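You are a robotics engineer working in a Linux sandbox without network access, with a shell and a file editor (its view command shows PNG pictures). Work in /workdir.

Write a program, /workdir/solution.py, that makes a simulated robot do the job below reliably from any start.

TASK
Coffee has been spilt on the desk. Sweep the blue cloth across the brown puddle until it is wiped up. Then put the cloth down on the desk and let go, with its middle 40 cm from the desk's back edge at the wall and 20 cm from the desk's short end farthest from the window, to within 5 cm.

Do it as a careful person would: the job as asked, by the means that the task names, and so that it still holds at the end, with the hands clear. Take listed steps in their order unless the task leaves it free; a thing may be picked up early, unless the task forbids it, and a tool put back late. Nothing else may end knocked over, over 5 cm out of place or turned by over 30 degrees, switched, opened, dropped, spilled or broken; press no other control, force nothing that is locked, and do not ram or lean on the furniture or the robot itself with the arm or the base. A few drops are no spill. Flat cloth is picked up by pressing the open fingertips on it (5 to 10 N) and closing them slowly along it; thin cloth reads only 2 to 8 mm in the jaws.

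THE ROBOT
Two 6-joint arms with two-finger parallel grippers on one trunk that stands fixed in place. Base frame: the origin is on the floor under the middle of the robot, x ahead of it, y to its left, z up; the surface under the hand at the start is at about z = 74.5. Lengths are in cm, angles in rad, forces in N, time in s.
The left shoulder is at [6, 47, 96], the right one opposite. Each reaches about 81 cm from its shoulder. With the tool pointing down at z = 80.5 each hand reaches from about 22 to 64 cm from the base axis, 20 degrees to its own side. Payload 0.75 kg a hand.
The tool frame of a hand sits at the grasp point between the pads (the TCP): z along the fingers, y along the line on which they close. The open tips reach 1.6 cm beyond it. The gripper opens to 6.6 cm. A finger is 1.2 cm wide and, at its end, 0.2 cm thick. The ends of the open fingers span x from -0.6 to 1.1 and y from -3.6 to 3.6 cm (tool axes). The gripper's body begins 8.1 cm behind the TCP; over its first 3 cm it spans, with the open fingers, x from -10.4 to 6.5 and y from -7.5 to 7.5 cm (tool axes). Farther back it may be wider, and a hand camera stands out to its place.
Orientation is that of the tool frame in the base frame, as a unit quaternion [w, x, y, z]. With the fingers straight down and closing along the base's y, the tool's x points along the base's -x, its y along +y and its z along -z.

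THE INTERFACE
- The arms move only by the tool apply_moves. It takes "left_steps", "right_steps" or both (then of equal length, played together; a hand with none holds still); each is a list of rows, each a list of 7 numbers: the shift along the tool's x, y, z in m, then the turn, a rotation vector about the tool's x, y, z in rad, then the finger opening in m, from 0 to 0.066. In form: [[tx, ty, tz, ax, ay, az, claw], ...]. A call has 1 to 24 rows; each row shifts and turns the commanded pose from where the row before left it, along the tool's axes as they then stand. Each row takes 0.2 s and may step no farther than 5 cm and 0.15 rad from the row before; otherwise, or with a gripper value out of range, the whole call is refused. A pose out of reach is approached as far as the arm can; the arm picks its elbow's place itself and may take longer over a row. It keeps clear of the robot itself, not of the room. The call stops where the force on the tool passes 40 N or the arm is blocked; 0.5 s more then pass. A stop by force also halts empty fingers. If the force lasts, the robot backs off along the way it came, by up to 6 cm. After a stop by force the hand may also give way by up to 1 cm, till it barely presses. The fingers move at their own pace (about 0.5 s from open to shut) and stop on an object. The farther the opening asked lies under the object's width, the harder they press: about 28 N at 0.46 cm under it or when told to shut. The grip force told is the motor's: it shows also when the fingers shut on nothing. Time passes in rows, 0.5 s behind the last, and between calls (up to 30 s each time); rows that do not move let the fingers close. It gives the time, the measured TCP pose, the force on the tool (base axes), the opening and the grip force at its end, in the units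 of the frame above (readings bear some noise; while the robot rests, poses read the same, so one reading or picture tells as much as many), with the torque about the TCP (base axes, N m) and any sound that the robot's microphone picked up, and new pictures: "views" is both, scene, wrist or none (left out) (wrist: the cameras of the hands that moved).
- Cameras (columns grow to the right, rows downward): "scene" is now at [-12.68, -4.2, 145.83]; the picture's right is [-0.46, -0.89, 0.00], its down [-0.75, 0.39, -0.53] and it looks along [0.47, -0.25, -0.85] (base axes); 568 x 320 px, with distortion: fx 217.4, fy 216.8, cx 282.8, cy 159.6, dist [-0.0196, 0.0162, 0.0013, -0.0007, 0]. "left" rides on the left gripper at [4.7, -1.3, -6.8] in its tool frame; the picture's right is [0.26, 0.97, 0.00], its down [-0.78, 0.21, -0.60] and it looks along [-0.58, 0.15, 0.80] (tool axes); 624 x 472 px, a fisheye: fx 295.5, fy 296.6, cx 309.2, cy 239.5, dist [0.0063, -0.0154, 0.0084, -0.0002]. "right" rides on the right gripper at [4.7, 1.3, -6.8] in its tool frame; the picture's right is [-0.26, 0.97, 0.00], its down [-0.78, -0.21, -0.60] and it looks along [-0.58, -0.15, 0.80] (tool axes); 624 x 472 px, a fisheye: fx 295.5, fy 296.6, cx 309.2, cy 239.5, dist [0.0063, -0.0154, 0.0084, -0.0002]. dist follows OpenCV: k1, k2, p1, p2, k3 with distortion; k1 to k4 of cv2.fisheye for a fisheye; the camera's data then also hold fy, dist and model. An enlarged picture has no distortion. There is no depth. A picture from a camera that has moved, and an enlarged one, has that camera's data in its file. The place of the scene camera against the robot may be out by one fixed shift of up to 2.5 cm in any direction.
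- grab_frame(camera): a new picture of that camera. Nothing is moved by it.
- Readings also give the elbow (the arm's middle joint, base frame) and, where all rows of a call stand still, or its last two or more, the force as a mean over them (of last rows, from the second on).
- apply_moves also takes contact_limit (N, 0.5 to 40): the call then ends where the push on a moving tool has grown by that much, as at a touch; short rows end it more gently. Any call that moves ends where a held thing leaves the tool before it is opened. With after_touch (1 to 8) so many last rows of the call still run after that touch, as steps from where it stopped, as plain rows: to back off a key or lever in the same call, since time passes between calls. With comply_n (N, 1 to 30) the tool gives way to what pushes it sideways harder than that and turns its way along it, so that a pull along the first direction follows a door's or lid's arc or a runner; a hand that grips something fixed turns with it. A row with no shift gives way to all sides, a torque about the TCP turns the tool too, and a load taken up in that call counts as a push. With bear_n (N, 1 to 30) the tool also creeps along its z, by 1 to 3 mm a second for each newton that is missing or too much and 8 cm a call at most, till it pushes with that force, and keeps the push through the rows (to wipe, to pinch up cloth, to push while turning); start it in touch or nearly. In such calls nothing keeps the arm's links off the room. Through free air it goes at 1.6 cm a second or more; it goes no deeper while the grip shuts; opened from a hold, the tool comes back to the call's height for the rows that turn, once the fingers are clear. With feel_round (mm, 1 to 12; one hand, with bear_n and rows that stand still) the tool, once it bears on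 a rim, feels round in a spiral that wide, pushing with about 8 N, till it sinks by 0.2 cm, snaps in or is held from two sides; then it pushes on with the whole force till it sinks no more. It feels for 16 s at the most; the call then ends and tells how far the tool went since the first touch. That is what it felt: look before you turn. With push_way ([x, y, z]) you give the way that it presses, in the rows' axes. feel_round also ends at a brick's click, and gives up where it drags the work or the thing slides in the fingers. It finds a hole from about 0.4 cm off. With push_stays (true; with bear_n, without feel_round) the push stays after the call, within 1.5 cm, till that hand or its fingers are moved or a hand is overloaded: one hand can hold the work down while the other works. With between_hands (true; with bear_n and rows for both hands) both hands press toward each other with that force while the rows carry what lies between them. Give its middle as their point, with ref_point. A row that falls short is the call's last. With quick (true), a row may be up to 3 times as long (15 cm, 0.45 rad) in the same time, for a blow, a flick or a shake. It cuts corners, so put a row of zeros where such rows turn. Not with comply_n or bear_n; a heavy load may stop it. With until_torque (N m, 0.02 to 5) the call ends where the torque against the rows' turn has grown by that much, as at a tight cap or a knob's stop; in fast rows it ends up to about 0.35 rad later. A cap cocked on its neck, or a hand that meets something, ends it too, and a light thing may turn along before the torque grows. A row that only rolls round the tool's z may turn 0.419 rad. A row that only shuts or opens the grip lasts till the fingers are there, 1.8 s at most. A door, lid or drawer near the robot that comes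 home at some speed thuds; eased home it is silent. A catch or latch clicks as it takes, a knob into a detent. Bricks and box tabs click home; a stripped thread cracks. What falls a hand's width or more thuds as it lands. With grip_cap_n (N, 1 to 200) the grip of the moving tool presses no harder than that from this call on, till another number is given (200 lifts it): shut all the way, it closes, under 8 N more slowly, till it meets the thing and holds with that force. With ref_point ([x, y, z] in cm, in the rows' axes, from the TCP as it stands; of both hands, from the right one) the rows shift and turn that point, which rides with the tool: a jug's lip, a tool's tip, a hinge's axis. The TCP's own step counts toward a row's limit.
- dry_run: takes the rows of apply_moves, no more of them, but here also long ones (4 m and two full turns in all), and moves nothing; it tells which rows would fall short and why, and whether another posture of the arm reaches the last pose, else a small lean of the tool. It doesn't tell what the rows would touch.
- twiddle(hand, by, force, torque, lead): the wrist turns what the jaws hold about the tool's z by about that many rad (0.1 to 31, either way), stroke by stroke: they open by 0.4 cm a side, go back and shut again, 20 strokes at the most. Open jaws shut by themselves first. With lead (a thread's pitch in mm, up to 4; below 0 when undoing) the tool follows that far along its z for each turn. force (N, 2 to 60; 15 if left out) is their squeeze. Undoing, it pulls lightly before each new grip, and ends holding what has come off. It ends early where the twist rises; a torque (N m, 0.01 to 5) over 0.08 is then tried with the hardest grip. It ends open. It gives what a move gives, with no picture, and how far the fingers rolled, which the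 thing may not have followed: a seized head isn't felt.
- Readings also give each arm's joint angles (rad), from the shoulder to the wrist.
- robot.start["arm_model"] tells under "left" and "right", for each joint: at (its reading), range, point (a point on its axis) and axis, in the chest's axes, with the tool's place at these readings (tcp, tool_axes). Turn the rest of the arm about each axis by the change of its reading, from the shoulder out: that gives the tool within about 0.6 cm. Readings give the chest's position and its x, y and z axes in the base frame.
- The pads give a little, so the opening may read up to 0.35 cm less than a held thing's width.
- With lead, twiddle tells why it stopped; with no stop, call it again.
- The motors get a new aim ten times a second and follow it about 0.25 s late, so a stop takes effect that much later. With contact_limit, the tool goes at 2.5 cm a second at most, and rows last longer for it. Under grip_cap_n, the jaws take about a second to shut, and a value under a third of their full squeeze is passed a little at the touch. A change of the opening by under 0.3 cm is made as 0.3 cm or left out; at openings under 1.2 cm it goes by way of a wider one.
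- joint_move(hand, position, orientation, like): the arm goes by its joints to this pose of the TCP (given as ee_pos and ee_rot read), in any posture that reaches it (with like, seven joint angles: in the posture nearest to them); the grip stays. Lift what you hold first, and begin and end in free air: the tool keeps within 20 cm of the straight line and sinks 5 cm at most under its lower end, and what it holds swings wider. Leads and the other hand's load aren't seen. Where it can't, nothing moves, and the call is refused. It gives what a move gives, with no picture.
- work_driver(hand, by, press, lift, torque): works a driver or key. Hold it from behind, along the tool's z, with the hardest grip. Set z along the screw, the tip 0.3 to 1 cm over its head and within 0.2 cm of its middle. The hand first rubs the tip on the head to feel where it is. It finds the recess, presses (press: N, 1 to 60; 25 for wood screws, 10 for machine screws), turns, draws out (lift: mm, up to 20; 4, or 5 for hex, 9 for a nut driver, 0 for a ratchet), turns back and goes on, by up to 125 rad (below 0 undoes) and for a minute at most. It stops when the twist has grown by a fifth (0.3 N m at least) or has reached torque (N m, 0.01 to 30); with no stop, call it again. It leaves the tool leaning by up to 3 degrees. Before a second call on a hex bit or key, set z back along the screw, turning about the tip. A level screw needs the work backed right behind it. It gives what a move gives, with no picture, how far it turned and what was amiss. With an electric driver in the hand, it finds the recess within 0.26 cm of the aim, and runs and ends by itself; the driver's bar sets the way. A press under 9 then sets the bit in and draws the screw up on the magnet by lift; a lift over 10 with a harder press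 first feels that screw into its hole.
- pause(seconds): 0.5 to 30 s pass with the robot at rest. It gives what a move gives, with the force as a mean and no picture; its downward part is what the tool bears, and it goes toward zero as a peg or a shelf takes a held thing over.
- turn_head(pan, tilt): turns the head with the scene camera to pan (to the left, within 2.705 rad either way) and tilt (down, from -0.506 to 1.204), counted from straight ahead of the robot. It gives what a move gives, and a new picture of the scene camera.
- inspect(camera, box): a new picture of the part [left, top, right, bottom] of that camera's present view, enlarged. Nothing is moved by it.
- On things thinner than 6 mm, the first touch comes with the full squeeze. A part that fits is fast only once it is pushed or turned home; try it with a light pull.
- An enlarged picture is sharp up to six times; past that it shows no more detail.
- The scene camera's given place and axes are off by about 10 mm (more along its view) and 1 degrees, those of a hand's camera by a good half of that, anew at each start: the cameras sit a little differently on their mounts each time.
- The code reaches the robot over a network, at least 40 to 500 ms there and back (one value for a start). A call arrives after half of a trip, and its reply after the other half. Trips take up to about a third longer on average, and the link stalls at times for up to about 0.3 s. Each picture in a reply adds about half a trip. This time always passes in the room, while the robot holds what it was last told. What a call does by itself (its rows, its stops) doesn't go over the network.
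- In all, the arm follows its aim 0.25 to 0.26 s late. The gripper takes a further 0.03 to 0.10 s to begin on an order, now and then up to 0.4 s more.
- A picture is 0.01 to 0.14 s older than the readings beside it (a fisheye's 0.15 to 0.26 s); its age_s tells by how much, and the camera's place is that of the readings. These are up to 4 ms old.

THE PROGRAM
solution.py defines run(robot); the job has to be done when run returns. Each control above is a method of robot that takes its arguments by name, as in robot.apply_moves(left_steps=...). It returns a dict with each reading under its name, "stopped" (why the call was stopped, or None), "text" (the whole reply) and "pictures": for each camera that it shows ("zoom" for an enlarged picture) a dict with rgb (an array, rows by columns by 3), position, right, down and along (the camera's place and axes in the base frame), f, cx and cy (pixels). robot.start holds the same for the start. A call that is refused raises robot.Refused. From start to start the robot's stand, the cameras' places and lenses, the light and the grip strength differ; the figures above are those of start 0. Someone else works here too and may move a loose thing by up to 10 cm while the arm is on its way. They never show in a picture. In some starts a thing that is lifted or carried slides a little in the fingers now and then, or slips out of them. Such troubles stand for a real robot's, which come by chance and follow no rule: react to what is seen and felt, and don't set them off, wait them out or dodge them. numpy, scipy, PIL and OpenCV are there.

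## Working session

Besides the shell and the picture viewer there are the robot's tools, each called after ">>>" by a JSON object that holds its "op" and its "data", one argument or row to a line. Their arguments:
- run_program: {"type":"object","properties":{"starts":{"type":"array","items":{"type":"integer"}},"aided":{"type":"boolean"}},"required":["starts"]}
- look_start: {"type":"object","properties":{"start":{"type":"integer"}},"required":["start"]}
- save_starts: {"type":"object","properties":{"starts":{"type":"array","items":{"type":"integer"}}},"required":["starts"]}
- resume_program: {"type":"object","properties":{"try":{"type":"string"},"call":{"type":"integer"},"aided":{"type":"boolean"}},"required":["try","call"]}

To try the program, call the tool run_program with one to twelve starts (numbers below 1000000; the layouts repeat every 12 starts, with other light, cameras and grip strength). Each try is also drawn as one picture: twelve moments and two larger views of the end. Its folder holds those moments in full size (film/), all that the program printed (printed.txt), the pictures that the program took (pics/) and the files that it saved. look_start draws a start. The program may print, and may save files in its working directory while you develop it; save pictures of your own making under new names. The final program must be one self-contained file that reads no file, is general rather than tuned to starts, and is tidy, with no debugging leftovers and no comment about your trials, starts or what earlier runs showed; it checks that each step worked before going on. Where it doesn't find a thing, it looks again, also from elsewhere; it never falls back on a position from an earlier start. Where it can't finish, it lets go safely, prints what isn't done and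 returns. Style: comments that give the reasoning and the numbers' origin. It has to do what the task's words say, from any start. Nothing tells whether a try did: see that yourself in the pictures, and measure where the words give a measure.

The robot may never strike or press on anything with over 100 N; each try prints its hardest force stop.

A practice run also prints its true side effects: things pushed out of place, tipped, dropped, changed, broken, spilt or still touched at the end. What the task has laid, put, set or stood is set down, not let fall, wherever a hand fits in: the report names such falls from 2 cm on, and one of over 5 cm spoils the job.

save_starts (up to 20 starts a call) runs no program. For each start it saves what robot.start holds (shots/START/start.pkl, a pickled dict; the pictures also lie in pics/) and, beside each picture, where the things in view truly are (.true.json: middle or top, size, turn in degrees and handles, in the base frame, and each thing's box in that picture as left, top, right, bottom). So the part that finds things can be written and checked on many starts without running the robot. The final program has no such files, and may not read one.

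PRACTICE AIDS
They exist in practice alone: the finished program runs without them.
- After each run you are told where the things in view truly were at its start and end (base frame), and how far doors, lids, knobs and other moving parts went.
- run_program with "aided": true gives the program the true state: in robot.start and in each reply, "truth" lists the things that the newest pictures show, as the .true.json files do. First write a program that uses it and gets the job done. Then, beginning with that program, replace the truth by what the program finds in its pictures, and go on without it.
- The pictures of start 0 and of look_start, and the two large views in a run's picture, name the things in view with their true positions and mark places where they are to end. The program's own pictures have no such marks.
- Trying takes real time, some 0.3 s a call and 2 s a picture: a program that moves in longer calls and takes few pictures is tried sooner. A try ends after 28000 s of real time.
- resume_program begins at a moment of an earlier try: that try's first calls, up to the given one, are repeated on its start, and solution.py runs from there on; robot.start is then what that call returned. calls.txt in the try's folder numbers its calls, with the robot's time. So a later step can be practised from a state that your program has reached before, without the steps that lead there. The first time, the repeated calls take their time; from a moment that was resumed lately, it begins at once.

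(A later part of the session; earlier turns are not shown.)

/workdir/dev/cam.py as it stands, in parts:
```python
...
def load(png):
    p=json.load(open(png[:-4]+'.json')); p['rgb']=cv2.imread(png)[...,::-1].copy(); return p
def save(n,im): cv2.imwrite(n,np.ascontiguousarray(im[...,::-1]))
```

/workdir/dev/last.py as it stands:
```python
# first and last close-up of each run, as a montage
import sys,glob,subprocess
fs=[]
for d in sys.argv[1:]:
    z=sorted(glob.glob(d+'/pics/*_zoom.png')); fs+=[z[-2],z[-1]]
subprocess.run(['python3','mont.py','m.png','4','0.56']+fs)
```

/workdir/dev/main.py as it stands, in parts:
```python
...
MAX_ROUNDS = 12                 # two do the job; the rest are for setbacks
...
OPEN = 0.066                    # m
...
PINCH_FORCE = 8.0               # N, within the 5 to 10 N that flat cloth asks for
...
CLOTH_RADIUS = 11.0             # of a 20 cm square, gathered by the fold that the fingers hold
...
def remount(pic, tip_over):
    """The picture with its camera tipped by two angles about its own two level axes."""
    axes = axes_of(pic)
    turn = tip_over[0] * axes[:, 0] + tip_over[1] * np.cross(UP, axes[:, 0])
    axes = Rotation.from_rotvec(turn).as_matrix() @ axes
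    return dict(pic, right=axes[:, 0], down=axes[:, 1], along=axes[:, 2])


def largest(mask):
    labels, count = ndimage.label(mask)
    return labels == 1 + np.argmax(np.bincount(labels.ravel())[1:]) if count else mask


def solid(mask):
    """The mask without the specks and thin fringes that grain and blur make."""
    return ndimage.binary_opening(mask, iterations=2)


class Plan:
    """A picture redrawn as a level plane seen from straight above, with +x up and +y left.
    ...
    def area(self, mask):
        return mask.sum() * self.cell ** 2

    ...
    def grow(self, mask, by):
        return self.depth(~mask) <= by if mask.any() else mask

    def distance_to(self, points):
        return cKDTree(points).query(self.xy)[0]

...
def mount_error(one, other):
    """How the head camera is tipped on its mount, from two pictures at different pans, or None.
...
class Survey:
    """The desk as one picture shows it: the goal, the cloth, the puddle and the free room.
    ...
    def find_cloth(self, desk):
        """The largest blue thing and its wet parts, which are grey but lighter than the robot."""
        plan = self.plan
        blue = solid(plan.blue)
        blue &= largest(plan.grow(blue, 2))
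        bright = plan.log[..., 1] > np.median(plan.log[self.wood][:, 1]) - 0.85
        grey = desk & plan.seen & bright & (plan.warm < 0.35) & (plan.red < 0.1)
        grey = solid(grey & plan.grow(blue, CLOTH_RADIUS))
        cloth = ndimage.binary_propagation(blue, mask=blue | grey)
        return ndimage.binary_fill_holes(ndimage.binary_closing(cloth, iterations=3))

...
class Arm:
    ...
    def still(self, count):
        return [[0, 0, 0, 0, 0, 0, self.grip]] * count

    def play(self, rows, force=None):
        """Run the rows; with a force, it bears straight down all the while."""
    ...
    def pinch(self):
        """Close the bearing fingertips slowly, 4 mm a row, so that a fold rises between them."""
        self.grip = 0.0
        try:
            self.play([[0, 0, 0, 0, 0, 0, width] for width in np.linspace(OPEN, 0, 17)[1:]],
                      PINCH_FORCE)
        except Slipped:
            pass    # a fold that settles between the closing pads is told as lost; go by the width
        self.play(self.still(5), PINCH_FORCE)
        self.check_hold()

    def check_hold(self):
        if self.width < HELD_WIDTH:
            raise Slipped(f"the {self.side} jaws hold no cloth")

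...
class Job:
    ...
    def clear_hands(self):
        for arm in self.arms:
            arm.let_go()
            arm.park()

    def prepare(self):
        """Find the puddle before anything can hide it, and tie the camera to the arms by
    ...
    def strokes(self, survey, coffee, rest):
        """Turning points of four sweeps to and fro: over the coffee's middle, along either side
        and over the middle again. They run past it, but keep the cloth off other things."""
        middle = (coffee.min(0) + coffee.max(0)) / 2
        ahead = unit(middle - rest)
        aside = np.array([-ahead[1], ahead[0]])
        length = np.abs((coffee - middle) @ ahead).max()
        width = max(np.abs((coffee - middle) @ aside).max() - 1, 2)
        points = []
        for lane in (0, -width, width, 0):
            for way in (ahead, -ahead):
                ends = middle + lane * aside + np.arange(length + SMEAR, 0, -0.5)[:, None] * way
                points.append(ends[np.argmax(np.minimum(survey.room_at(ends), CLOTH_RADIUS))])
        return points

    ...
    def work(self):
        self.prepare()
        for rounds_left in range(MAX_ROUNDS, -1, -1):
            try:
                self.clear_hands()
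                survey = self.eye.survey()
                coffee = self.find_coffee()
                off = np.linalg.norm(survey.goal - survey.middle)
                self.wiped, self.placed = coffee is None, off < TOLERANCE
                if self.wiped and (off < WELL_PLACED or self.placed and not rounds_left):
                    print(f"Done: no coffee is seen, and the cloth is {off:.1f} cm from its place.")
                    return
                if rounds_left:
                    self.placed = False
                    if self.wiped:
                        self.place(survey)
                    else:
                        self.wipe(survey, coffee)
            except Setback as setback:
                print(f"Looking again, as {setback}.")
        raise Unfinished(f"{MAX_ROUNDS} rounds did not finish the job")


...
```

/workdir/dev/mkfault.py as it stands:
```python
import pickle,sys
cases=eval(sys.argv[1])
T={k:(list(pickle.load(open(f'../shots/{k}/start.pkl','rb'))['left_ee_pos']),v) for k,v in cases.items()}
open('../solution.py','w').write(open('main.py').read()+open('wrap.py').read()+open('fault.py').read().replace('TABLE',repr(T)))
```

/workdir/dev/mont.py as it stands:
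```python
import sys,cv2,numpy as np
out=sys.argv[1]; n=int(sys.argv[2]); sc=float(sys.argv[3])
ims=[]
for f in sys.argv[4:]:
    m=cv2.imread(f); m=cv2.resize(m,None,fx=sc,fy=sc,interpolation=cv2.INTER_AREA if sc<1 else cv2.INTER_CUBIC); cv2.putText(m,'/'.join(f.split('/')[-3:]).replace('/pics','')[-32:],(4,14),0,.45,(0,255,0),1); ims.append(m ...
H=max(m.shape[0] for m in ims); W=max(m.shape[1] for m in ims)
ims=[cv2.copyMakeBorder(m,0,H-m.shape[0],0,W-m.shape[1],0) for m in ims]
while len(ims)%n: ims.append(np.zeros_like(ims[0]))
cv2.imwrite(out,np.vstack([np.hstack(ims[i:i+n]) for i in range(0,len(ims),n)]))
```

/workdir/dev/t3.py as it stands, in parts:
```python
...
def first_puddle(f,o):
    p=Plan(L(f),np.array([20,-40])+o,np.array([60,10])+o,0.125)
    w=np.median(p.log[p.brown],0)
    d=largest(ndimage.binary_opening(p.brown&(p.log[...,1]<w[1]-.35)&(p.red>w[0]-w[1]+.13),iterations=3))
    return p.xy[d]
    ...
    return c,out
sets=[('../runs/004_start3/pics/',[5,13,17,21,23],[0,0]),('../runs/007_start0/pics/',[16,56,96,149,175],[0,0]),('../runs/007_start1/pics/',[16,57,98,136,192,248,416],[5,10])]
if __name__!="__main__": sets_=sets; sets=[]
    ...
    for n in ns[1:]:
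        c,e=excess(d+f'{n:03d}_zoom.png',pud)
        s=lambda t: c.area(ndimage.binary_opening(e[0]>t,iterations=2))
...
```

>>> {"op": "run_program", "data": {
  "starts": [14,15,16,17,18,19],
  "aided": true
}}

```text
start 14: the program ran to its end; ended at 217 s after 92 calls; force stops 0; side effects: none; picture: runs/011_start14/film.png
truly, at the start (base frame, cm): cleaning cloth middle [40.3, 9.8, 74.6], its own corners [[28.4, 17.9, 74.6], [31.9, -1.5, 74.6], [51.5, 2.0, 74.6], [48.0, 21.4, 74.6]], 100% lying open; desk end top [60.0, -8.5, 74.5], turned -90.0 degrees; pliers middle [49.7, -31.7, 75.3], turned -28.0 degrees; lid middle [37.5, -44.0, 85.3], turned -80.0 degrees; paint brush middle [27.0, -36.0, 75.3], turned -82.0 degrees; alcohol bottle middle [37.5, -44.0, 80.1], turned -80.0 degrees; open valve carton middle [69.4, -36.4, 81.0], turned -79.0 degrees; torch middle [77.0, -22.0, 76.7], turned -69.0 degrees
truly, at the end (base frame, cm): cleaning cloth middle [59.4, 9.3, 75.5], its own corners [[50.1, 11.1, 74.6], [55.2, 3.7, 74.6], [66.3, 7.7, 74.6], [59.4, 19.5, 74.7]], 40% lying open; desk end top [60.0, -8.5, 74.5], turned -90.0 degrees; lid middle [37.5, -44.0, 85.3], turned -80.0 degrees; alcohol bottle middle [37.5, -44.0, 80.1], turned -80.0 degrees; glass beaker middle [33.0, -54.5, 80.0], turned -90.0 degrees; paint brush middle [27.0, -36.0, 75.3], turned -82.0 degrees; spare power valve middle [28.0, -63.0, 81.7], turned -90.0 degrees; valve tester switch middle [41.4, -65.0, 82.3], turned to -12.0 degrees (shut -12.0, open 12.0); spare rectifier valve middle [28.0, -69.0, 81.5], turned -90.0 degrees; pliers middle [49.7, -31.7, 75.3], turned -28.0 degrees; steel parts dish middle [51.0, -51.0, 76.6], turned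 -90.0 degrees; valve type knob middle [41.1, -73.0, 82.9], turned to -0.0 degrees (shut -50.0, open 100.0); valve rack middle [26.5, -75.0, 75.6], turned -90.0 degrees
truly, parts that move: valve tester switch turns from -12 (shut) to 12 (open) degrees: -12 at the start, -12 to -12 on the way, -12 at the end; valve type knob turns from -50 (shut) to 100 (open) degrees: -0 at the start, -0 to -0 on the way, -0 at the end
CASE 14 ('slipwipe', 0.65)
Wiping with the right hand.
Looking again, as injected.
Wiping with the right hand.
Moving the cloth by 27.5 cm with the left hand.
Done: no coffee is seen, and the cloth is 1.6 cm from its place.

start 15: the program ran to its end; ended at 191 s after 87 calls; force stops 0; side effects: none; picture: runs/011_start15/film.png
truly, at the start (base frame, cm): cleaning cloth middle [35.3, 4.8, 74.6], its own corners [[23.4, 12.9, 74.6], [26.9, -6.5, 74.6], [46.5, -3.0, 74.6], [43.0, 16.4, 74.6]], 100% lying open; desk end top [55.0, -13.5, 74.5], turned -90.0 degrees; pliers middle [44.7, -36.7, 75.3], turned -28.0 degrees; lid middle [32.5, -49.0, 85.3], turned -80.0 degrees; alcohol bottle middle [32.5, -49.0, 80.1], turned -80.0 degrees; paint brush middle [22.0, -41.0, 75.3], turned -82.0 degrees; open valve carton middle [64.4, -41.4, 81.0], turned -79.0 degrees
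truly, at the end (base frame, cm): cleaning cloth middle [55.2, 4.6, 75.3], its own corners [[46.1, 8.8, 75.2], [47.5, -1.6, 74.6], [57.8, -3.7, 74.6], [61.5, 14.5, 74.6]], 52% lying open; desk end top [55.0, -13.5, 74.5], turned -90.0 degrees; lid middle [32.5, -49.0, 85.3], turned -80.0 degrees; alcohol bottle middle [32.5, -49.0, 80.1], turned -80.0 degrees; paint brush middle [22.0, -41.0, 75.3], turned -82.0 degrees; glass beaker middle [28.0, -59.5, 80.0], turned -90.0 degrees; pliers middle [44.7, -36.7, 75.3], turned -28.0 degrees; spare power valve middle [23.0, -68.0, 81.7], turned -90.0 degrees; steel parts dish middle [46.0, -56.0, 76.6], turned -90.0 degrees; valve tester switch middle [36.4, -70.0, 82.3], turned to -12.0 degrees (shut -12.0, open 12.0); spare rectifier valve middle [23.0, -74.0, 81.5], turned -90.0 degrees; open valve carton middle [62.4, -49.1, 81.0], turned -104.0 degrees; open valve carton middle [64.4, -41.4, 81.0], turned -79.0 degrees; valve type knob middle [36.1, -78.0, 82.9], turned to -0.0 degrees (shut -50.0, open 100.0); old capacitor middle [60.3, -56.0, 75.4], turned -95.0 degrees
truly, parts that move: valve tester switch turns from -12 (shut) to 12 (open) degrees: -12 at the start, -12 to -12 on the way, -12 at the end; valve type knob turns from -50 (shut) to 100 (open) degrees: -0 at the start, -0 to -0 on the way, -0 at the end
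CASE 15 ('move', (2, -10), False)
Wiping with the right hand.
Looking again, as the cloth no longer lies where it was seen.
Wiping with the right hand.
Moving the cloth by 23.4 cm with the left hand.
Done: no coffee is seen, and the cloth is 1.0 cm from its place.

start 16: the program ran to its end; ended at 164 s after 90 calls; force stops 0; side effects: none; picture: runs/011_start16/film.png
truly, at the start (base frame, cm): cleaning cloth middle [40.3, 14.8, 74.6], its own corners [[28.4, 22.9, 74.6], [32.0, 3.5, 74.6], [51.5, 7.0, 74.6], [48.0, 26.4, 74.6]], 100% lying open; desk end top [60.0, -3.5, 74.5], turned -90.0 degrees; paint brush middle [27.0, -31.0, 75.3], turned -82.0 degrees; pliers middle [49.7, -26.7, 75.3], turned -28.0 degrees; lid middle [37.5, -39.0, 85.3], turned -80.0 degrees; alcohol bottle middle [37.5, -39.0, 80.1], turned -80.0 degrees
truly, at the end (base frame, cm): cleaning cloth middle [60.3, 15.9, 75.1], its own corners [[49.9, 21.2, 74.9], [55.1, 11.1, 75.7], [70.4, 9.7, 74.6], [65.0, 24.7, 74.6]], 54% lying open; desk end top [60.0, -3.5, 74.5], turned -90.0 degrees; lid middle [37.5, -39.0, 85.3], turned -80.0 degrees; alcohol bottle middle [37.5, -39.0, 80.1], turned -80.0 degrees; glass beaker middle [33.0, -49.5, 80.0], turned -90.0 degrees; spare power valve middle [28.0, -58.0, 81.7], turned -90.0 degrees; valve tester switch middle [41.4, -60.0, 82.3], turned to -12.0 degrees (shut -12.0, open 12.0); paint brush middle [27.0, -31.0, 75.3], turned -82.0 degrees; spare rectifier valve middle [28.0, -64.0, 81.5], turned -90.0 degrees; valve type knob middle [41.1, -68.0, 82.9], turned to -0.0 degrees (shut -50.0, open 100.0); steel parts dish middle [51.0, -46.0, 76.6], turned -90.0 degrees; pliers middle [49.7, -26.7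, 75.3], turned -28.0 degrees; valve rack middle [26.5, -70.0, 75.6], turned -90.0 degrees; spare preamp valve middle [28.5, -75.5, 79.8], turned -90.0 degrees; glass fuse middle [23.7, -74.0, 77.9], turned -90.0 degrees; valve tester middle [47.0, -70.5, 78.2], turned -90.0 degrees
truly, parts that move: valve tester switch turns from -12 (shut) to 12 (open) degrees: -12 at the start, -12 to -12 on the way, -12 at the end; valve type knob turns from -50 (shut) to 100 (open) degrees: -0 at the start, -0 to -0 on the way, -0 at the end
CASE 16 ('move', (4, 9), False)
Wiping with the right hand.
Looking again, as the cloth no longer lies where it was seen.
Wiping with the left hand.
Moving the cloth by 21.1 cm with the left hand.
Done: no coffee is seen, and the cloth is 1.4 cm from its place.

start 17: the program ran to its end; ended at 227 s after 93 calls; force stops 0; side effects: none; picture: runs/011_start17/film.png
truly, at the start (base frame, cm): cleaning cloth middle [40.3, 9.8, 74.6], its own corners [[28.4, 17.9, 74.6], [31.9, -1.5, 74.6], [51.5, 2.0, 74.6], [48.0, 21.4, 74.6]], 100% lying open; desk end top [60.0, -8.5, 74.5], turned -90.0 degrees; lid middle [37.5, -44.0, 85.3], turned -80.0 degrees; paint brush middle [27.0, -36.0, 75.3], turned -82.0 degrees; pliers middle [49.7, -31.7, 75.3], turned -28.0 degrees; alcohol bottle middle [37.5, -44.0, 80.1], turned -80.0 degrees
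truly, at the end (base frame, cm): cleaning cloth middle [62.3, 11.1, 75.5], its own corners [[52.4, 11.7, 74.6], [57.7, 6.2, 74.7], [69.4, 5.3, 74.6], [61.0, 17.8, 74.6]], 33% lying open; desk end top [60.0, -8.5, 74.5], turned -90.0 degrees; lid middle [37.5, -44.0, 85.3], turned -80.0 degrees; alcohol bottle middle [37.5, -44.0, 80.1], turned -80.0 degrees; glass beaker middle [33.0, -54.5, 80.0], turned -90.0 degrees; paint brush middle [27.0, -36.0, 75.3], turned -82.0 degrees; spare power valve middle [28.0, -63.0, 81.7], turned -90.0 degrees; valve tester switch middle [41.4, -65.0, 82.3], turned to -12.0 degrees (shut -12.0, open 12.0); spare rectifier valve middle [28.0, -69.0, 81.5], turned -90.0 degrees; pliers middle [49.7, -31.7, 75.3], turned -28.0 degrees; steel parts dish middle [51.0, -51.0, 76.6], turned -90.0 degrees; valve type knob middle [41.1, -73.0, 82.9], turned to -0.0 degrees (shut -50.0, open 100.0); valve rack middle [26.5, -75.0, 75.6], turned -90.0 degrees
truly, parts that move: valve tester switch turns from -12 (shut) to 12 (open) degrees: -12 at the start, -12 to -12 on the way, -12 at the end; valve type knob turns from -50 (shut) to 100 (open) degrees: -0 at the start, -0 to -0 on the way, -0 at the end
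CASE 17 ('slipcarry', 0.5)
Wiping with the right hand.
Moving the cloth by 25.0 cm with the left hand.
Looking again, as injected.
Moving the cloth by 12.9 cm with the left hand.
Done: no coffee is seen, and the cloth is 1.8 cm from its place.

start 18: the program ran to its end; ended at 214 s after 111 calls; force stops 0; side effects: none; picture: runs/011_start18/film.png
truly, at the start (base frame, cm): cleaning cloth middle [35.3, 4.8, 74.6], its own corners [[23.4, 12.9, 74.6], [26.9, -6.5, 74.6], [46.5, -3.0, 74.6], [43.0, 16.4, 74.6]], 100% lying open; desk end top [55.0, -13.5, 74.5], turned -90.0 degrees; pliers middle [44.7, -36.7, 75.3], turned -28.0 degrees; lid middle [32.5, -49.0, 85.3], turned -80.0 degrees; alcohol bottle middle [32.5, -49.0, 80.1], turned -80.0 degrees; paint brush middle [22.0, -41.0, 75.3], turned -82.0 degrees; open valve carton middle [64.4, -41.4, 81.0], turned -79.0 degrees; torch middle [72.0, -27.0, 76.7], turned -69.0 degrees; open valve carton middle [62.4, -49.1, 81.0], turned -104.0 degrees
truly, at the end (base frame, cm): cleaning cloth middle [56.6, 6.2, 75.7], its own corners [[51.7, 14.3, 74.7], [52.1, 10.1, 74.9], [51.2, -1.4, 74.6], [60.8, 7.5, 74.9]], 30% lying open; desk end top [55.0, -13.5, 74.5], turned -90.0 degrees; lid middle [32.5, -49.0, 85.3], turned -80.0 degrees; alcohol bottle middle [32.5, -49.0, 80.1], turned -80.0 degrees; paint brush middle [22.0, -41.0, 75.3], turned -82.0 degrees; glass beaker middle [28.0, -59.5, 80.0], turned -90.0 degrees; pliers middle [44.7, -36.7, 75.3], turned -28.0 degrees; spare power valve middle [23.0, -68.0, 81.7], turned -90.0 degrees; steel parts dish middle [46.0, -56.0, 76.6], turned -90.0 degrees; valve tester switch middle [36.4, -70.0, 82.3], turned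 to -12.0 degrees (shut -12.0, open 12.0); spare rectifier valve middle [23.0, -74.0, 81.5], turned -90.0 degrees; open valve carton middle [62.4, -49.1, 81.0], turned -104.0 degrees; valve type knob middle [36.1, -78.0, 82.9], turned to -0.0 degrees (shut -50.0, open 100.0); open valve carton middle [64.4, -41.4, 81.0], turned -79.0 degrees; old capacitor middle [60.3, -56.0, 75.4], turned -95.0 degrees
truly, parts that move: valve tester switch turns from -12 (shut) to 12 (open) degrees: -12 at the start, -12 to -12 on the way, -12 at the end; valve type knob turns from -50 (shut) to 100 (open) degrees: -0 at the start, -0 to -0 on the way, -0 at the end
CASE 18 ('move', (-9, 3), False)
Wiping with the right hand.
Looking again, as the cloth no longer lies where it was seen.
Wiping with the right hand.
Moving the cloth by 32.9 cm with the left hand.
Moving the cloth by 2.8 cm with the left hand.
Done: no coffee is seen, and the cloth is 1.1 cm from its place.

start 19: the program ran to its end; ended at 167 s after 80 calls; force stops 0; side effects: none; picture: runs/011_start19/film.png
truly, at the start (base frame, cm): cleaning cloth middle [40.3, 14.8, 74.6], its own corners [[28.4, 22.9, 74.6], [32.0, 3.5, 74.6], [51.5, 7.0, 74.6], [48.0, 26.4, 74.6]], 100% lying open; desk end top [60.0, -3.5, 74.5], turned -90.0 degrees; paint brush middle [27.0, -31.0, 75.3], turned -82.0 degrees; pliers middle [49.7, -26.7, 75.3], turned -28.0 degrees; lid middle [37.5, -39.0, 85.3], turned -80.0 degrees; alcohol bottle middle [37.5, -39.0, 80.1], turned -80.0 degrees
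truly, at the end (base frame, cm): cleaning cloth middle [60.4, 14.8, 75.5], its own corners [[49.3, 14.4, 74.6], [58.8, 11.9, 74.6], [70.0, 10.4, 74.6], [58.7, 21.8, 74.6]], 46% lying open; desk end top [60.0, -3.5, 74.5], turned -90.0 degrees; lid middle [37.5, -39.0, 85.3], turned -80.0 degrees; alcohol bottle middle [37.5, -39.0, 80.1], turned -80.0 degrees; glass beaker middle [33.0, -49.5, 80.0], turned -90.0 degrees; spare power valve middle [28.0, -58.0, 81.7], turned -90.0 degrees; valve tester switch middle [41.4, -60.0, 82.3], turned to -12.0 degrees (shut -12.0, open 12.0); paint brush middle [27.0, -31.0, 75.3], turned -82.0 degrees; spare rectifier valve middle [28.0, -64.0, 81.5], turned -90.0 degrees; valve type knob middle [41.1, -68.0, 82.9], turned to -0.0 degrees (shut -50.0, open 100.0); steel parts dish middle [51.0, -46.0, 76.6], turned -90.0 degrees; pliers middle [49.7, -26.7, 75.3], turned -28.0 degrees; valve rack middle [26.5, -70.0, 75.6], turned -90.0 degrees; spare preamp valve middle [28.5, -75.5, 79.8], turned -90.0 degrees; glass fuse middle [23.7, -74.0, 77.9], turned -90.0 degrees; valve tester middle [47.0, -70.5, 78.2], turned -90.0 degrees
truly, parts that move: valve tester switch turns from -12 (shut) to 12 (open) degrees: -12 at the start, -12 to -12 on the way, -12 at the end; valve type knob turns from -50 (shut) to 100 (open) degrees: -0 at the start, -0 to -0 on the way, -0 at the end
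CASE 19 ('blind', 99)
Wiping with the right hand.
Moving the cloth by 27.9 cm with the left hand.
Done: no coffee is seen, and the cloth is 1.6 cm from its place.
```

```bash
cd /workdir/dev; python3 last.py ../runs/011_start{14,15,16,17,18,19}; grep -H SURVEY ../runs/011_start{14,15,16,18,19}/log.txt | sed 's/.*011_//; s/  */ /g' | cut -c1-90; grep -v SURVEY ../runs/011_start18/log.txt | grep -E "n=16 b=8|stopped" | sed 's/  */ /g' | cut -c1-150
```

```text
start14/log.txt:SURVEY cloth [40.54 7.61] goal [61.9 7.84] shift [0. 0. 0.]
start14/log.txt:SURVEY cloth [40.85 9.49] goal [62.15 9.72] shift [0.32 1.88 0. ]
start14/log.txt:SURVEY cloth [46.8 -3.7] goal [62.17 9.71] shift [0.32 1.88 0. ]
start14/log.txt:SURVEY cloth [34.71 8.41] goal [62.15 9.72] shift [0.32 1.88 0. ]
start14/log.txt:SURVEY cloth [60.54 9.99] goal [62.14 9.72] shift [0.32 1.88 0. ]
start15/log.txt:SURVEY cloth [33.44 6.89] goal [54.67 7.03] shift [0. 0. 0.]
start15/log.txt:SURVEY cloth [36.06 4.71] goal [57.38 4.87] shift [ 2.59 -2.16 0. ]
start15/log.txt:SURVEY cloth [36.9 -2.12] goal [57.36 4.88] shift [ 2.59 -2.16 0. ]
start15/log.txt:SURVEY cloth [33.95 4.16] goal [57.37 4.87] shift [ 2.59 -2.16 0. ]
start15/log.txt:SURVEY cloth [56.57 5.5 ] goal [57.36 4.86] shift [ 2.59 -2.16 0. ]
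start16/log.txt:SURVEY cloth [39.24 14.06] goal [60.13 13.96] shift [0. 0. 0.]
start16/log.txt:SURVEY cloth [40.96 14.28] goal [61.88 14.17] shift [1.74 0.21 0. ]
start16/log.txt:SURVEY cloth [44.61 22.86] goal [61.88 14.15] shift [1.74 0.21 0. ]
start16/log.txt:SURVEY cloth [41.03 17.1 ] goal [61.89 14.17] shift [1.74 0.21 0. ]
start16/log.txt:SURVEY cloth [62.2 15.49] goal [61.89 14.16] shift [1.74 0.21 0. ]
start18/log.txt:SURVEY cloth [34.19 3.27] goal [54.95 3.31] shift [0. 0. 0.]
start18/log.txt:SURVEY cloth [36.92 4.86] goal [57.74 4.93] shift [2.74 1.57 0. ]
start18/log.txt:SURVEY cloth [25.57 7.27] goal [57.75 4.92] shift [2.74 1.57 0. ]
start18/log.txt:SURVEY cloth [24.94 1.92] goal [57.75 4.92] shift [2.74 1.57 0. ]
start18/log.txt:SURVEY cloth [55.54 3.28] goal [57.75 4.93] shift [2.74 1.57 0. ]
start18/log.txt:SURVEY cloth [58.26 5.85] goal [57.74 4.92] shift [2.74 1.57 0. ]
start19/log.txt:SURVEY cloth [41.72 16.13] goal [63.79 16.64] shift [0. 0. 0.]
start19/log.txt:SURVEY cloth [41.04 15.04] goal [63.19 15.56] shift [-0.69 -1.07 0. ]
start19/log.txt:SURVEY cloth [35.3 14.1] goal [63.12 15.55] shift [-0.69 -1.07 0. ]
start19/log.txt:SURVEY cloth [61.55 14.99] goal [63.12 15.15] shift [-0.69 -1.07 0. ]
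t=81.4 r n=16 b=8.0 tip=[25.61 6.99 74.61] roll=0.70 lean=1 F=[-1.9, -4.9, 11.4] w=0.23 g=27.7 C=[26.9, 8.6, 75.1] top=77.4 open=0.74
t=152.7 l n=16 b=8.0 tip=[24.82 1.51 74.99] roll=-4.16 lean=4 F=[-1.3, -1.6, 13.0] w=0.23 g=12.4 C=[26.8, 0.9, 75.3] top=77.7 open=0.42
t=194.5 l n=16 b=8.0 tip=[56.28 3.14 75.38] roll=-5.26 lean=27 F=[3.8, -2.7, 1.7] w=3.38 g=0.1 stopped in row 8 (left hand): the held thing left the t
```

View /workdir/dev/m.png

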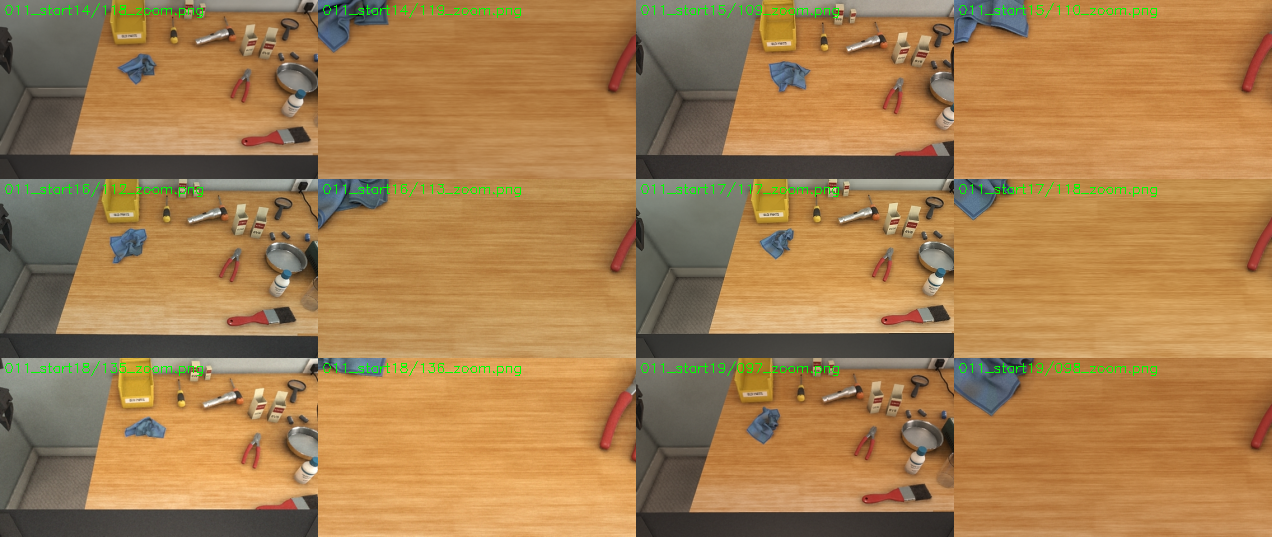

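```bash
cd /workdir/dev; cat > t5.py <<'E'
from main import *
from cam import load,save
import glob,sys,re
np.set_printoptions(precision=2,suppress=True)
def L(f):
    p=load(f); p['position']=np.array(p['position']); return p
def surveys(d):
    """survey pictures: wide zooms that are followed by a close one, or the second one"""
    z=sorted(glob.glob(d+'/pics/*_zoom.png')); P=[L(f) for f in z]
    return [(z[i],P[i]) for i in range(2,len(z)) if P[i]['f']<600 and (i+1==len(z) or P[i+1]['f']>600 or P[i-1]['f']>600 and i==4 or i>5 and int(z[i][-12:-9])-int(z[i-1][-12:-9])>3 and int(z[i+1][-12:-9])-int(z[i][-12:-9])<6)]
if __name__=='__main__':
  ims=[]
  for d in sys.argv[1:]:
    for f,p in surveys(d)[2:]:
        S=Survey(p)
        if S.missing: print(f,S.missing); continue
        pl=S.plan; im=(np.exp(pl.log)-4).clip(0,255).astype('u1')
        e=S.cloth&~ndimage.binary_erosion(S.cloth); im[e]=[0,255,0]
        w=np.median(pl.log[S.wood][:,1]); slab=pl.xy[...,0]<17
        print(f[8:],S.middle,round(pl.area(S.cloth)),'slab G',(np.median(pl.log[slab][:,1])-w).round(2),'warm',np.median(pl.warm[slab]).round(2),'red',np.median(pl.red[slab]).round(2),'cloth G pct',(np.percentile(pl.log[S.cloth][:,1],[2,10,50])-w))
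        ims.append(im[150:,60:300])
  while len(ims)%5: ims.append(ims[0]*0)
  save('m.png',np.vstack([np.hstack(ims[i:i+5]) for i in range(0,len(ims),5)]))
E
python3 t5.py ../runs/011_start18 ../runs/011_start14 ../runs/010_start9 ../runs/010_start10 ../runs/010_start12
```

```text
011_start18/pics/041_zoom.png [24.15  5.01] 397 slab G -0.83 warm 0.09 red 0.04 cloth G pct [-0.83 -0.78 -0.01]
011_start18/pics/078_zoom.png [23.57 -0.66] 303 slab G -0.84 warm 0.09 red 0.04 cloth G pct [-0.82 -0.79 -0.3 ]
011_start18/pics/109_zoom.png [51.46  0.72] 110 slab G -0.83 warm 0.09 red 0.04 cloth G pct [-0.78 -0.64 -0.35]
011_start18/pics/135_zoom.png [54.13  3.27] 129 slab G -0.84 warm 0.09 red 0.04 cloth G pct [-0.66 -0.52 -0.29]
011_start14/pics/048_zoom.png [45.68 -5.4 ] 265 slab G -0.81 warm 0.09 red 0.06 cloth G pct [-0.57 -0.39 -0.1 ]
011_start14/pics/086_zoom.png [33.75  6.67] 234 slab G -0.81 warm 0.09 red 0.06 cloth G pct [-0.58 -0.41 -0.2 ]
011_start14/pics/118_zoom.png [59.29  8.23] 148 slab G -0.81 warm 0.09 red 0.06 cloth G pct [-0.79 -0.62 -0.3 ]
010_start9/pics/058_zoom.png [29.33 10.43] 384 slab G -0.83 warm 0.13 red 0.07 cloth G pct [-0.84 -0.81 -0.28]
010_start9/pics/092_zoom.png [57.18  7.03] 129 slab G -0.83 warm 0.13 red 0.07 cloth G pct [-0.73 -0.53 -0.3 ]
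010_start10/pics/056_zoom.png [36.7  18.74] 290 slab G -0.81 warm 0.04 red 0.03 cloth G pct [-0.47 -0.37 -0.15]
010_start10/pics/089_zoom.png [62.65 18.42] 199 slab G -0.81 warm 0.04 red 0.04 cloth G pct [-0.78 -0.53 -0.25]
010_start12/pics/055_zoom.png [38.4   7.25] 290 slab G -0.84 warm 0.08 red 0.05 cloth G pct [-0.57 -0.41 -0.17]
010_start12/pics/085_zoom.png [61.64  3.56] 209 slab G -0.83 warm 0.08 red 0.05 cloth G pct [-0.75 -0.53 -0.24]
```

View /workdir/dev/m.png

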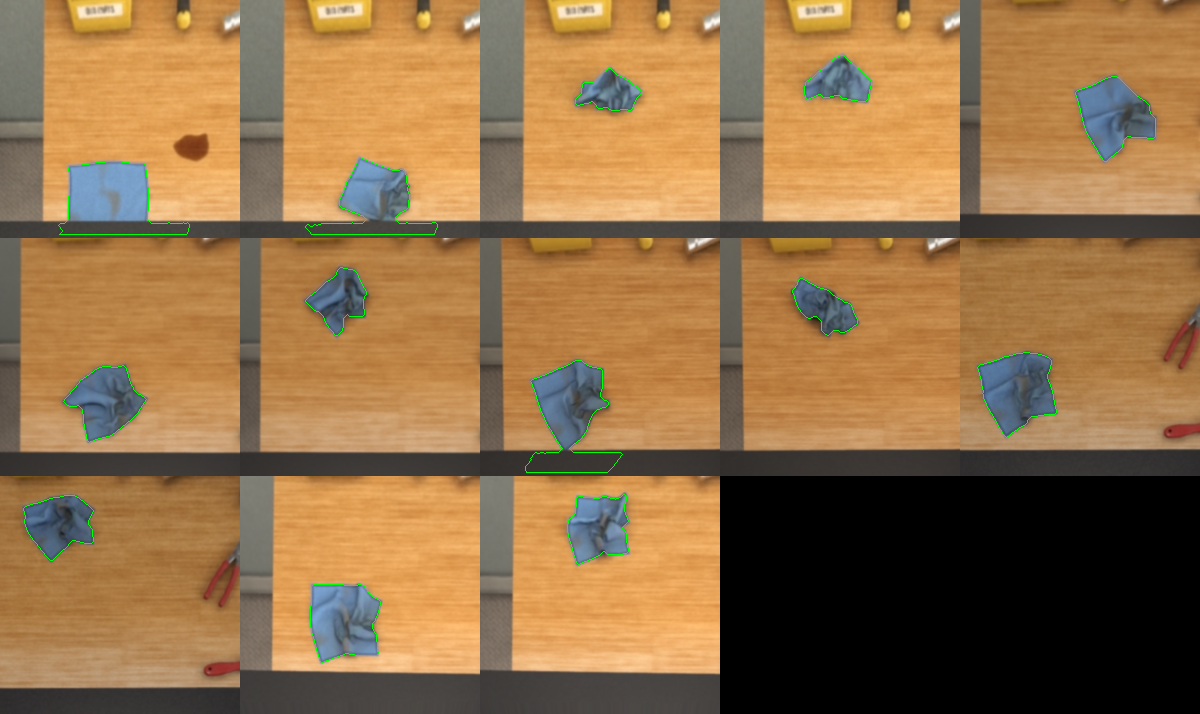

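```bash
cd /workdir/dev; cat > t6.py <<'E'
from t5 import *
import pickle,os
if not os.path.exists('sv.pkl'):
    D=[]
    for d in sorted(glob.glob('../runs/009_*')+glob.glob('../runs/010_*')+glob.glob('../runs/011_*')):
        n=int(d.split('start')[1]); o=np.array([[0,0],[5,10],[5,5]][n%3])
        z=sorted(glob.glob(d+'/pics/*_zoom.png')); t=mount_error(L(z[0]),L(z[1]))
        truth=[];last=None
        for l in open(d+'/log.txt'):
            if l.startswith('SURVEY'):
                v=[float(x) for x in re.findall(r'-?\d+\.\d*',l)]; truth.append((last,np.array(v[:2]),np.array(v[4:7])))
            elif 'C=' in l: last=np.array(eval(re.search(r'C=(\[.*?\])',l).group(1)))[:2]
        for f in z[2:]:
            p=L(f)
            if p['f']>600: continue
            p=remount(p,t); 
            for tr,seen,sh in truth[1:]:
                q=dict(p,position=p['position']+sh); S=Survey(q)
                if not S.missing and np.linalg.norm(S.middle-seen)<0.06: D.append((f,q,tr-o-[56,5],o)); truth=[x for x in truth if x[1] is not seen]; break
                if len(truth)>1 and not np.any(sh-truth[-1][2]) and False: break
    pickle.dump(D,open('sv.pkl','wb'))
D=pickle.load(open('sv.pkl','rb')); print(len(D))
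def variant(th,near):
    def fc(self,desk):
        plan=self.plan; blue=solid(plan.blue); blue&=largest(plan.grow(blue,2))
        bright=plan.log[...,1]>np.median(plan.log[self.wood][:,1])-th
        grey=desk&plan.seen&bright&(plan.warm<0.35)&(plan.red<0.1)
        grey=solid(grey&plan.grow(blue,near))
        cloth=ndimage.binary_propagation(blue,mask=blue|grey)
        return ndimage.binary_fill_holes(ndimage.binary_closing(cloth,iterations=3))
    return fc
for th,near in ((.85,11),(.65,11),(.65,5),(.6,5),(.5,5),(0,0)):
    Survey.find_cloth=variant(th,near); E=[];G=[]
    for f,q,tr,o in D:
        S=Survey(q); E.append(S.middle-S.goal-tr); G.append(np.linalg.norm(tr)<6)
    E=np.array(E);G=np.array(G)
    print(th,near,'goal',E[G].mean(0),E[G].std(0),np.linalg.norm(E[G],axis=1).max().round(2),'other',E[~G].mean(0),E[~G].std(0),np.linalg.norm(E[~G],axis=1).max().round(2))
E
time python3 t6.py
```

```text
60
0.85 11 goal [-0.18  0.5 ] [0.51 0.41] 1.25 other [-0.77  0.31] [1.19 0.56] 5.8
0.65 11 goal [-0.17  0.52] [0.52 0.41] 1.25 other [-0.4   0.34] [0.84 0.51] 2.42
0.65 5 goal [-0.17  0.52] [0.52 0.41] 1.25 other [-0.4   0.34] [0.84 0.51] 2.42
0.6 5 goal [-0.17  0.52] [0.53 0.42] 1.25 other [-0.4   0.35] [0.84 0.51] 2.43
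0.5 5 goal [-0.16  0.55] [0.53 0.42] 1.3 other [-0.39  0.36] [0.85 0.53] 2.44
0 0 goal [-0.12  0.54] [0.54 0.46] 1.33 other [-0.22  0.49] [0.89 0.67] 2.5
real	0m34.398s
user	0m34.066s
sys	0m0.817s
```

```bash
cd /workdir/dev; python3 - <<'E'
s=open('main.py').read()
rep=[
('''        """The largest blue thing and its wet parts, which are grey but lighter than the robot."""
''','''        """The largest blue thing and the wet, grey parts that join it. Those have over 0.55 of
        the wood's green; the robot's trunk, which is grey too, has 0.45 at most."""
'''),
('''np.median(plan.log[self.wood][:, 1]) - 0.85''','''np.median(plan.log[self.wood][:, 1]) + np.log(0.55)'''),
('''grey = solid(grey & plan.grow(blue, CLOTH_RADIUS))''','''grey = solid(grey & plan.grow(blue, CLOTH_RADIUS / 2))'''),
('''        self.grip = 0.0
        try:
            self.play([[0, 0, 0, 0, 0, 0, width] for width in np.linspace(OPEN, 0, 17)[1:]],
                      PINCH_FORCE)
        except Slipped:
            pass    # a fold that settles between the closing pads is told as lost; go by the width
        self.play(self.still(5), PINCH_FORCE)
        self.check_hold()
''','''        self.grip = 0.0
        for _ in range(3):
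            widths = np.linspace(self.width / 100, 0, max(1, int(self.width / 0.4)) + 1)[1:]
            try:
                self.play([[0, 0, 0, 0, 0, 0, width] for width in widths], PINCH_FORCE)
                self.play(self.still(5), PINCH_FORCE)       # the fingers lag behind their orders
                break
            except Slipped:
                continue    # a fold that settles between the closing pads is told as a loss
        self.check_hold()
'''),
('''        self.prepare()
        for rounds_left in range(MAX_ROUNDS, -1, -1):
            try:
                self.clear_hands()
''','''        for rounds_left in range(MAX_ROUNDS, -1, -1):
            try:
                if self.puddle is None:
                    self.prepare()
                self.clear_hands()
'''),
]
for a,b in rep:
    assert a in s,a
    s=s.replace(a,b)
open('main.py','w').write(s)
E
awk 'length>100{print FILENAME": "FNR": "length}' main.py
cat > t7.py <<'E'
from t5 import *
from t3 import first_puddle
ims=[]
for d,o,ref,a,b in (('../runs/007_start1/pics/',[5,10],16,57,386),('../runs/007_start0/pics/',[0,0],16,56,175)):
    pud=first_puddle(d+f'{ref:03d}_zoom.png',np.array(o)); m=np.array([8,12])
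    P=[Plan(L(d+f'{n:03d}_zoom.png'),pud.min(0)-m,pud.max(0)+m,0.125) for n in (ref,a,b)]
    z=P[0].distance_to(pud)
    row=[(np.exp(P[0].log)-4).clip(0,255).astype('u1')]
    for u,v in ((1,2),(2,0)):
        df=ndimage.gaussian_filter(P[u].log[...,1]-P[v].log[...,1],3)
        ok=(z>2)&(z<7)&~P[0].grow(~P[u].brown|~P[v].brown,3); df-=np.median(df[ok])
        print(d[8:18],u,v,'in puddle',df[z<.1].mean().round(4),'ring',df[ok].std().round(4))
        row.append(np.repeat(np.clip(128+df*2500,0,255).astype('u1')[...,None],3,2))
    ims.append(cv2.resize(np.hstack(row),(900,200)))
save('m.png',np.vstack(ims))
E
python3 t7.py
```

```text
007_start1 1 2 in puddle 0.0017 ring 0.0031
007_start1 2 0 in puddle 0.7926 ring 0.0031
007_start0 1 2 in puddle -0.0097 ring 0.0034
007_start0 2 0 in puddle 0.7961 ring 0.003
```

View /workdir/dev/m.png

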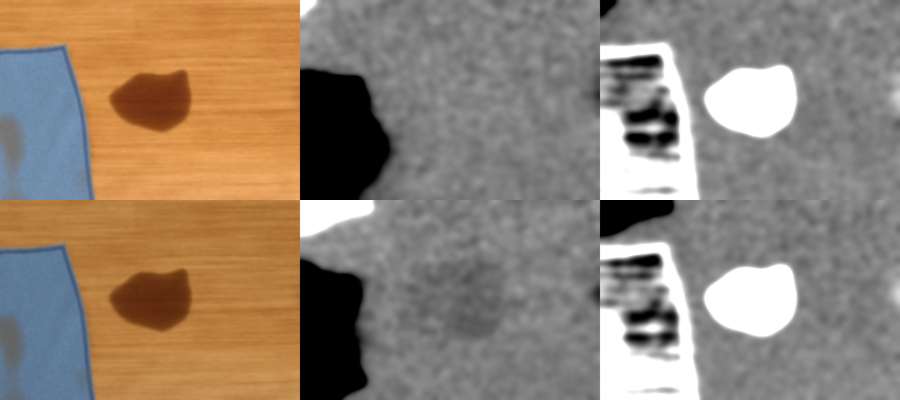

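```bash
cd /workdir/dev; cat > t8.py <<'E'
from t5 import *
ims=[]
for d in sys.argv[1:]:
    z=[f for f in sorted(glob.glob(d+'/pics/*_zoom.png'))]; P=[L(f) for f in z]
    W=[p for p in P[2:] if p['f']<600]
    S=Survey(W[0],True); pud=S.puddle; m=np.array([9,11])
    A,B=[Plan(p,pud.min(0)-m,pud.max(0)+m,0.25) for p in (W[0],W[-1])]
    z=A.distance_to(pud); ok=~A.grow(solid(~A.brown)|solid(~B.brown),2.5)
    df=B.log[...,1]-A.log[...,1]; base=np.median(df[ok&(z>5)&(z<8)])
    print(d[8:],'ring',np.round(100*(df[ok&(z>1.2)&(z<2.5)].mean()-base),2),end=' | ')
    im=np.clip(128+2500*ndimage.gaussian_filter(np.where(ok&(z>1.2),df-base,0),2),0,255).astype('u1')
    ims.append(cv2.resize(np.dstack([im]*3),(200,160)))
while len(ims)%6: ims.append(ims[0]*0)
save('m.png',np.vstack([np.hstack(ims[i:i+6]) for i in range(0,len(ims),6)]))
E
python3 t8.py ../runs/009_* ../runs/010_*
```

```text
009_start2 ring 0.24 | 009_start3 ring 0.0 | 009_start4 ring -0.0 | 009_start5 ring -0.11 | 010_start10 ring 0.09 | 010_start11 ring -0.16 | 010_start12 ring 0.04 | 010_start13 ring -0.18 | 010_start6 ring 0.02 | 010_start7 ring -0.15 | 010_start8 ring -0.39 | 010_start9 ring 0.26 | 
```

View /workdir/dev/m.png

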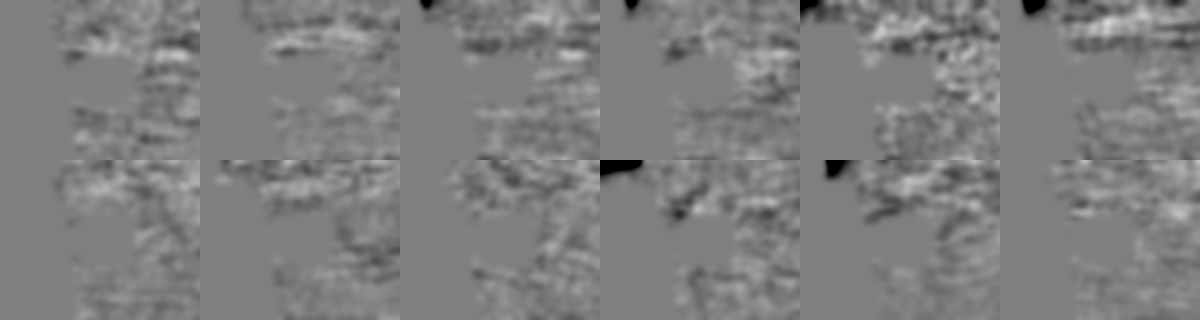

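```bash
cd /workdir/dev; python3 - <<'E'
s=open('main.py').read()
rep=[
('''        """Turning points of four sweeps to and fro: over the coffee's middle, along either side
        and over the middle again. They run past it, but keep the cloth off other things."""
''','''        """Turning points of sweeps to and fro, over the coffee's middle and along either side.
        Each lane is swept twice, since a cloth takes up the pool first and its film only later.
        The sweeps run past the coffee, but keep the cloth off other things."""
'''),
("for lane in (0, -width, width, 0):","for lane in 2 * (0, -width, width):"),
]
for a,b in rep:
    assert a in s,a
    s=s.replace(a,b)
open('main.py','w').write(s)
E
sed -n '/^class Job/,$p' main.py; python3 -m pyflakes main.py 2>&1 | head; grep -n -i -E "trial|start [0-9]|earlier|debug|truth|open\(" main.py
```

```text
class Job:
    def __init__(self, robot):
        self.eye = Eye(robot)
        self.arms = [Arm(robot, "left"), Arm(robot, "right")]
        self.puddle = None      # the places that the coffee covered before any wiping
        self.swept = False
        self.wiped = self.placed = False

    def clear_hands(self):
        for arm in self.arms:
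            arm.let_go()
            arm.park()

    def prepare(self):
        """Find the puddle before anything can hide it, and tie the camera to the arms by
        showing it shut fingertips a little above the cloth, where nothing stands in their way."""
        self.clear_hands()
        self.eye.calibrate()
        survey = self.eye.survey(with_puddle=True)
        arm = min(self.arms, key=lambda arm: arm.distance(survey.middle))
        spot = arm.nearest(survey.middle, WRIST_REACH - 2)
        arm.grip = 0.0
        for height in (6, 9):
            arm.go(*((at_height(spot, z), UPRIGHT) for z in (TRAVEL_Z, DESK_Z + height)))
            if self.eye.sight(arm.tip):
                break
        else:
            print("The fingertips were not made out; going by the head camera's given place.")
        self.puddle = survey.puddle + self.eye.shift[:2]

    def find_coffee(self):
        """Places that still need wiping, or None."""
        if not self.swept:
            return self.puddle
        margin = np.array([SMEAR + SHADOW, SMEAR + 10])     # 10 cm along the grain to compare with
        low, high = self.puddle.min(0) - margin, self.puddle.max(0) + margin
        return find_traces(self.eye.close_plan(low, high), self.puddle)

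    def choose_grip(self, survey, way):
        """The arm that takes the cloth along the way with the least stretch, and where it grips:
        at the middle, or up to 4 cm nearer if that spares a lean and leaves 5 cm to the hem."""
        inset = survey.plan.sample(survey.plan.depth(survey.cloth), survey.middle)
        options = []
        for arm in self.arms:
            nearer = np.clip(arm.distance(survey.middle) - WRIST_REACH, 0, np.clip(inset - 5, 0, 4))
            spot = survey.middle + nearer * unit(arm.shoulder - survey.middle)
            if arm.distance(spot) <= REACH:
                options.append((arm.distance([spot, *way]).max(), arm, spot))
        if not options:
            raise Unfinished("the cloth lies out of reach")
        return min(options, key=lambda option: option[0])[1:]

    def take(self, arm, survey, spot):
        """Pinch up the cloth, making sure before and after the touch that it still lies there."""
        arm.go(arm.stance(spot, TRAVEL_Z), arm.stance(spot, DESK_Z + 5))
        self.expect_cloth(survey)
        arm.go(arm.stance(spot, DESK_Z + 2), step=1.5)
        arm.press(PINCH_FORCE)
        arm.level()
        self.expect_cloth(survey)
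        arm.pinch()

    def expect_cloth(self, survey):
        if survey.cloth_moved(Plan(self.eye.picture())):
            raise Setback("the cloth no longer lies where it was seen")

    def resting_place(self, survey):
        """Where the cloth waits while the desk is checked: clear of the puddle's place and of
        other things, and as near as can be to both shoulders, since either hand may be next."""
        plan = survey.plan
        lack = np.maximum(CLOTH_RADIUS - survey.room,
                          CLOTH_RADIUS + SMEAR - plan.distance_to(self.puddle)).clip(0)
        stretch = np.maximum(*(arm.distance(plan.xy) for arm in self.arms))
        return plan.xy.reshape(-1, 2)[np.argmin(stretch + 10 * lack)]   # clearance comes first

    def strokes(self, survey, coffee, rest):
        """Turning points of sweeps to and fro, over the coffee's middle and along either side.
        Each lane is swept twice, since a cloth takes up the pool first and its film only later.
        The sweeps run past the coffee, but keep the cloth off other things."""
        middle = (coffee.min(0) + coffee.max(0)) / 2
        ahead = unit(middle - rest)
        aside = np.array([-ahead[1], ahead[0]])
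        length = np.abs((coffee - middle) @ ahead).max()
        width = max(np.abs((coffee - middle) @ aside).max() - 1, 2)
        points = []
        for lane in 2 * (0, -width, width):
            for way in (ahead, -ahead):
                ends = middle + lane * aside + np.arange(length + SMEAR, 0, -0.5)[:, None] * way
                points.append(ends[np.argmax(np.minimum(survey.room_at(ends), CLOTH_RADIUS))])
        return points

    def wipe(self, survey, coffee):
        rest = self.resting_place(survey)
        way = [*self.strokes(survey, coffee, rest), rest]
        arm, spot = self.choose_grip(survey, way)
        print(f"Wiping with the {arm.side} hand.")
        self.take(arm, survey, spot)
        for point in way:
            arm.go(arm.stance(point, arm.tip[2]), step=1.2, force=WIPE_FORCE)    # 6 cm a second
            arm.check_hold()
        self.swept = True

    def place(self, survey):
        """Carry the cloth just off the desk, so that a slip is no fall, and set it down."""
        arm, spot = self.choose_grip(survey, [survey.goal])
        shift = survey.goal - survey.middle
        target = spot + shift + TRAIL * unit(shift)
        print(f"Moving the cloth by {np.linalg.norm(shift):.1f} cm with the {arm.side} hand.")
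        self.take(arm, survey, spot)
        for point in (spot, target):
            arm.go(arm.stance(point, DESK_Z + 3), step=1.2)
            arm.check_hold()
        arm.press(WIPE_FORCE)

    def work(self):
        for rounds_left in range(MAX_ROUNDS, -1, -1):
            try:
                if self.puddle is None:
                    self.prepare()
                self.clear_hands()
                survey = self.eye.survey()
                coffee = self.find_coffee()
                off = np.linalg.norm(survey.goal - survey.middle)
                self.wiped, self.placed = coffee is None, off < TOLERANCE
                if self.wiped and (off < WELL_PLACED or self.placed and not rounds_left):
                    print(f"Done: no coffee is seen, and the cloth is {off:.1f} cm from its place.")
                    return
                if rounds_left:
                    self.placed = False
                    if self.wiped:
                        self.place(survey)
                    else:
                        self.wipe(survey, coffee)
            except Setback as setback:
                print(f"Looking again, as {setback}.")
        raise Unfinished(f"{MAX_ROUNDS} rounds did not finish the job")


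def run(robot):
    job = Job(robot)
    try:
        job.work()
    except (Unfinished, Setback, robot.Refused) as trouble:
        print(f"Giving up: {trouble}.")
        for arm in job.arms:
            try:
                arm.let_go()
                arm.park()
            except (Setback, robot.Refused) as hindrance:
                print(f"The {arm.side} hand could not be drawn clear: {hindrance}.")
        if not job.wiped:
            print("Not done: the coffee is not seen to be wiped up.")
        if not job.placed:
            print("Not done: the cloth is not seen to lie at its place.")
python3.13: No module named pyflakes
```

```bash
cd /workdir/dev; python3 mkfault.py "{19:('blind',4)}"; cd ..; python3 -c "import solution" && echo ok
```

```text
ok
```

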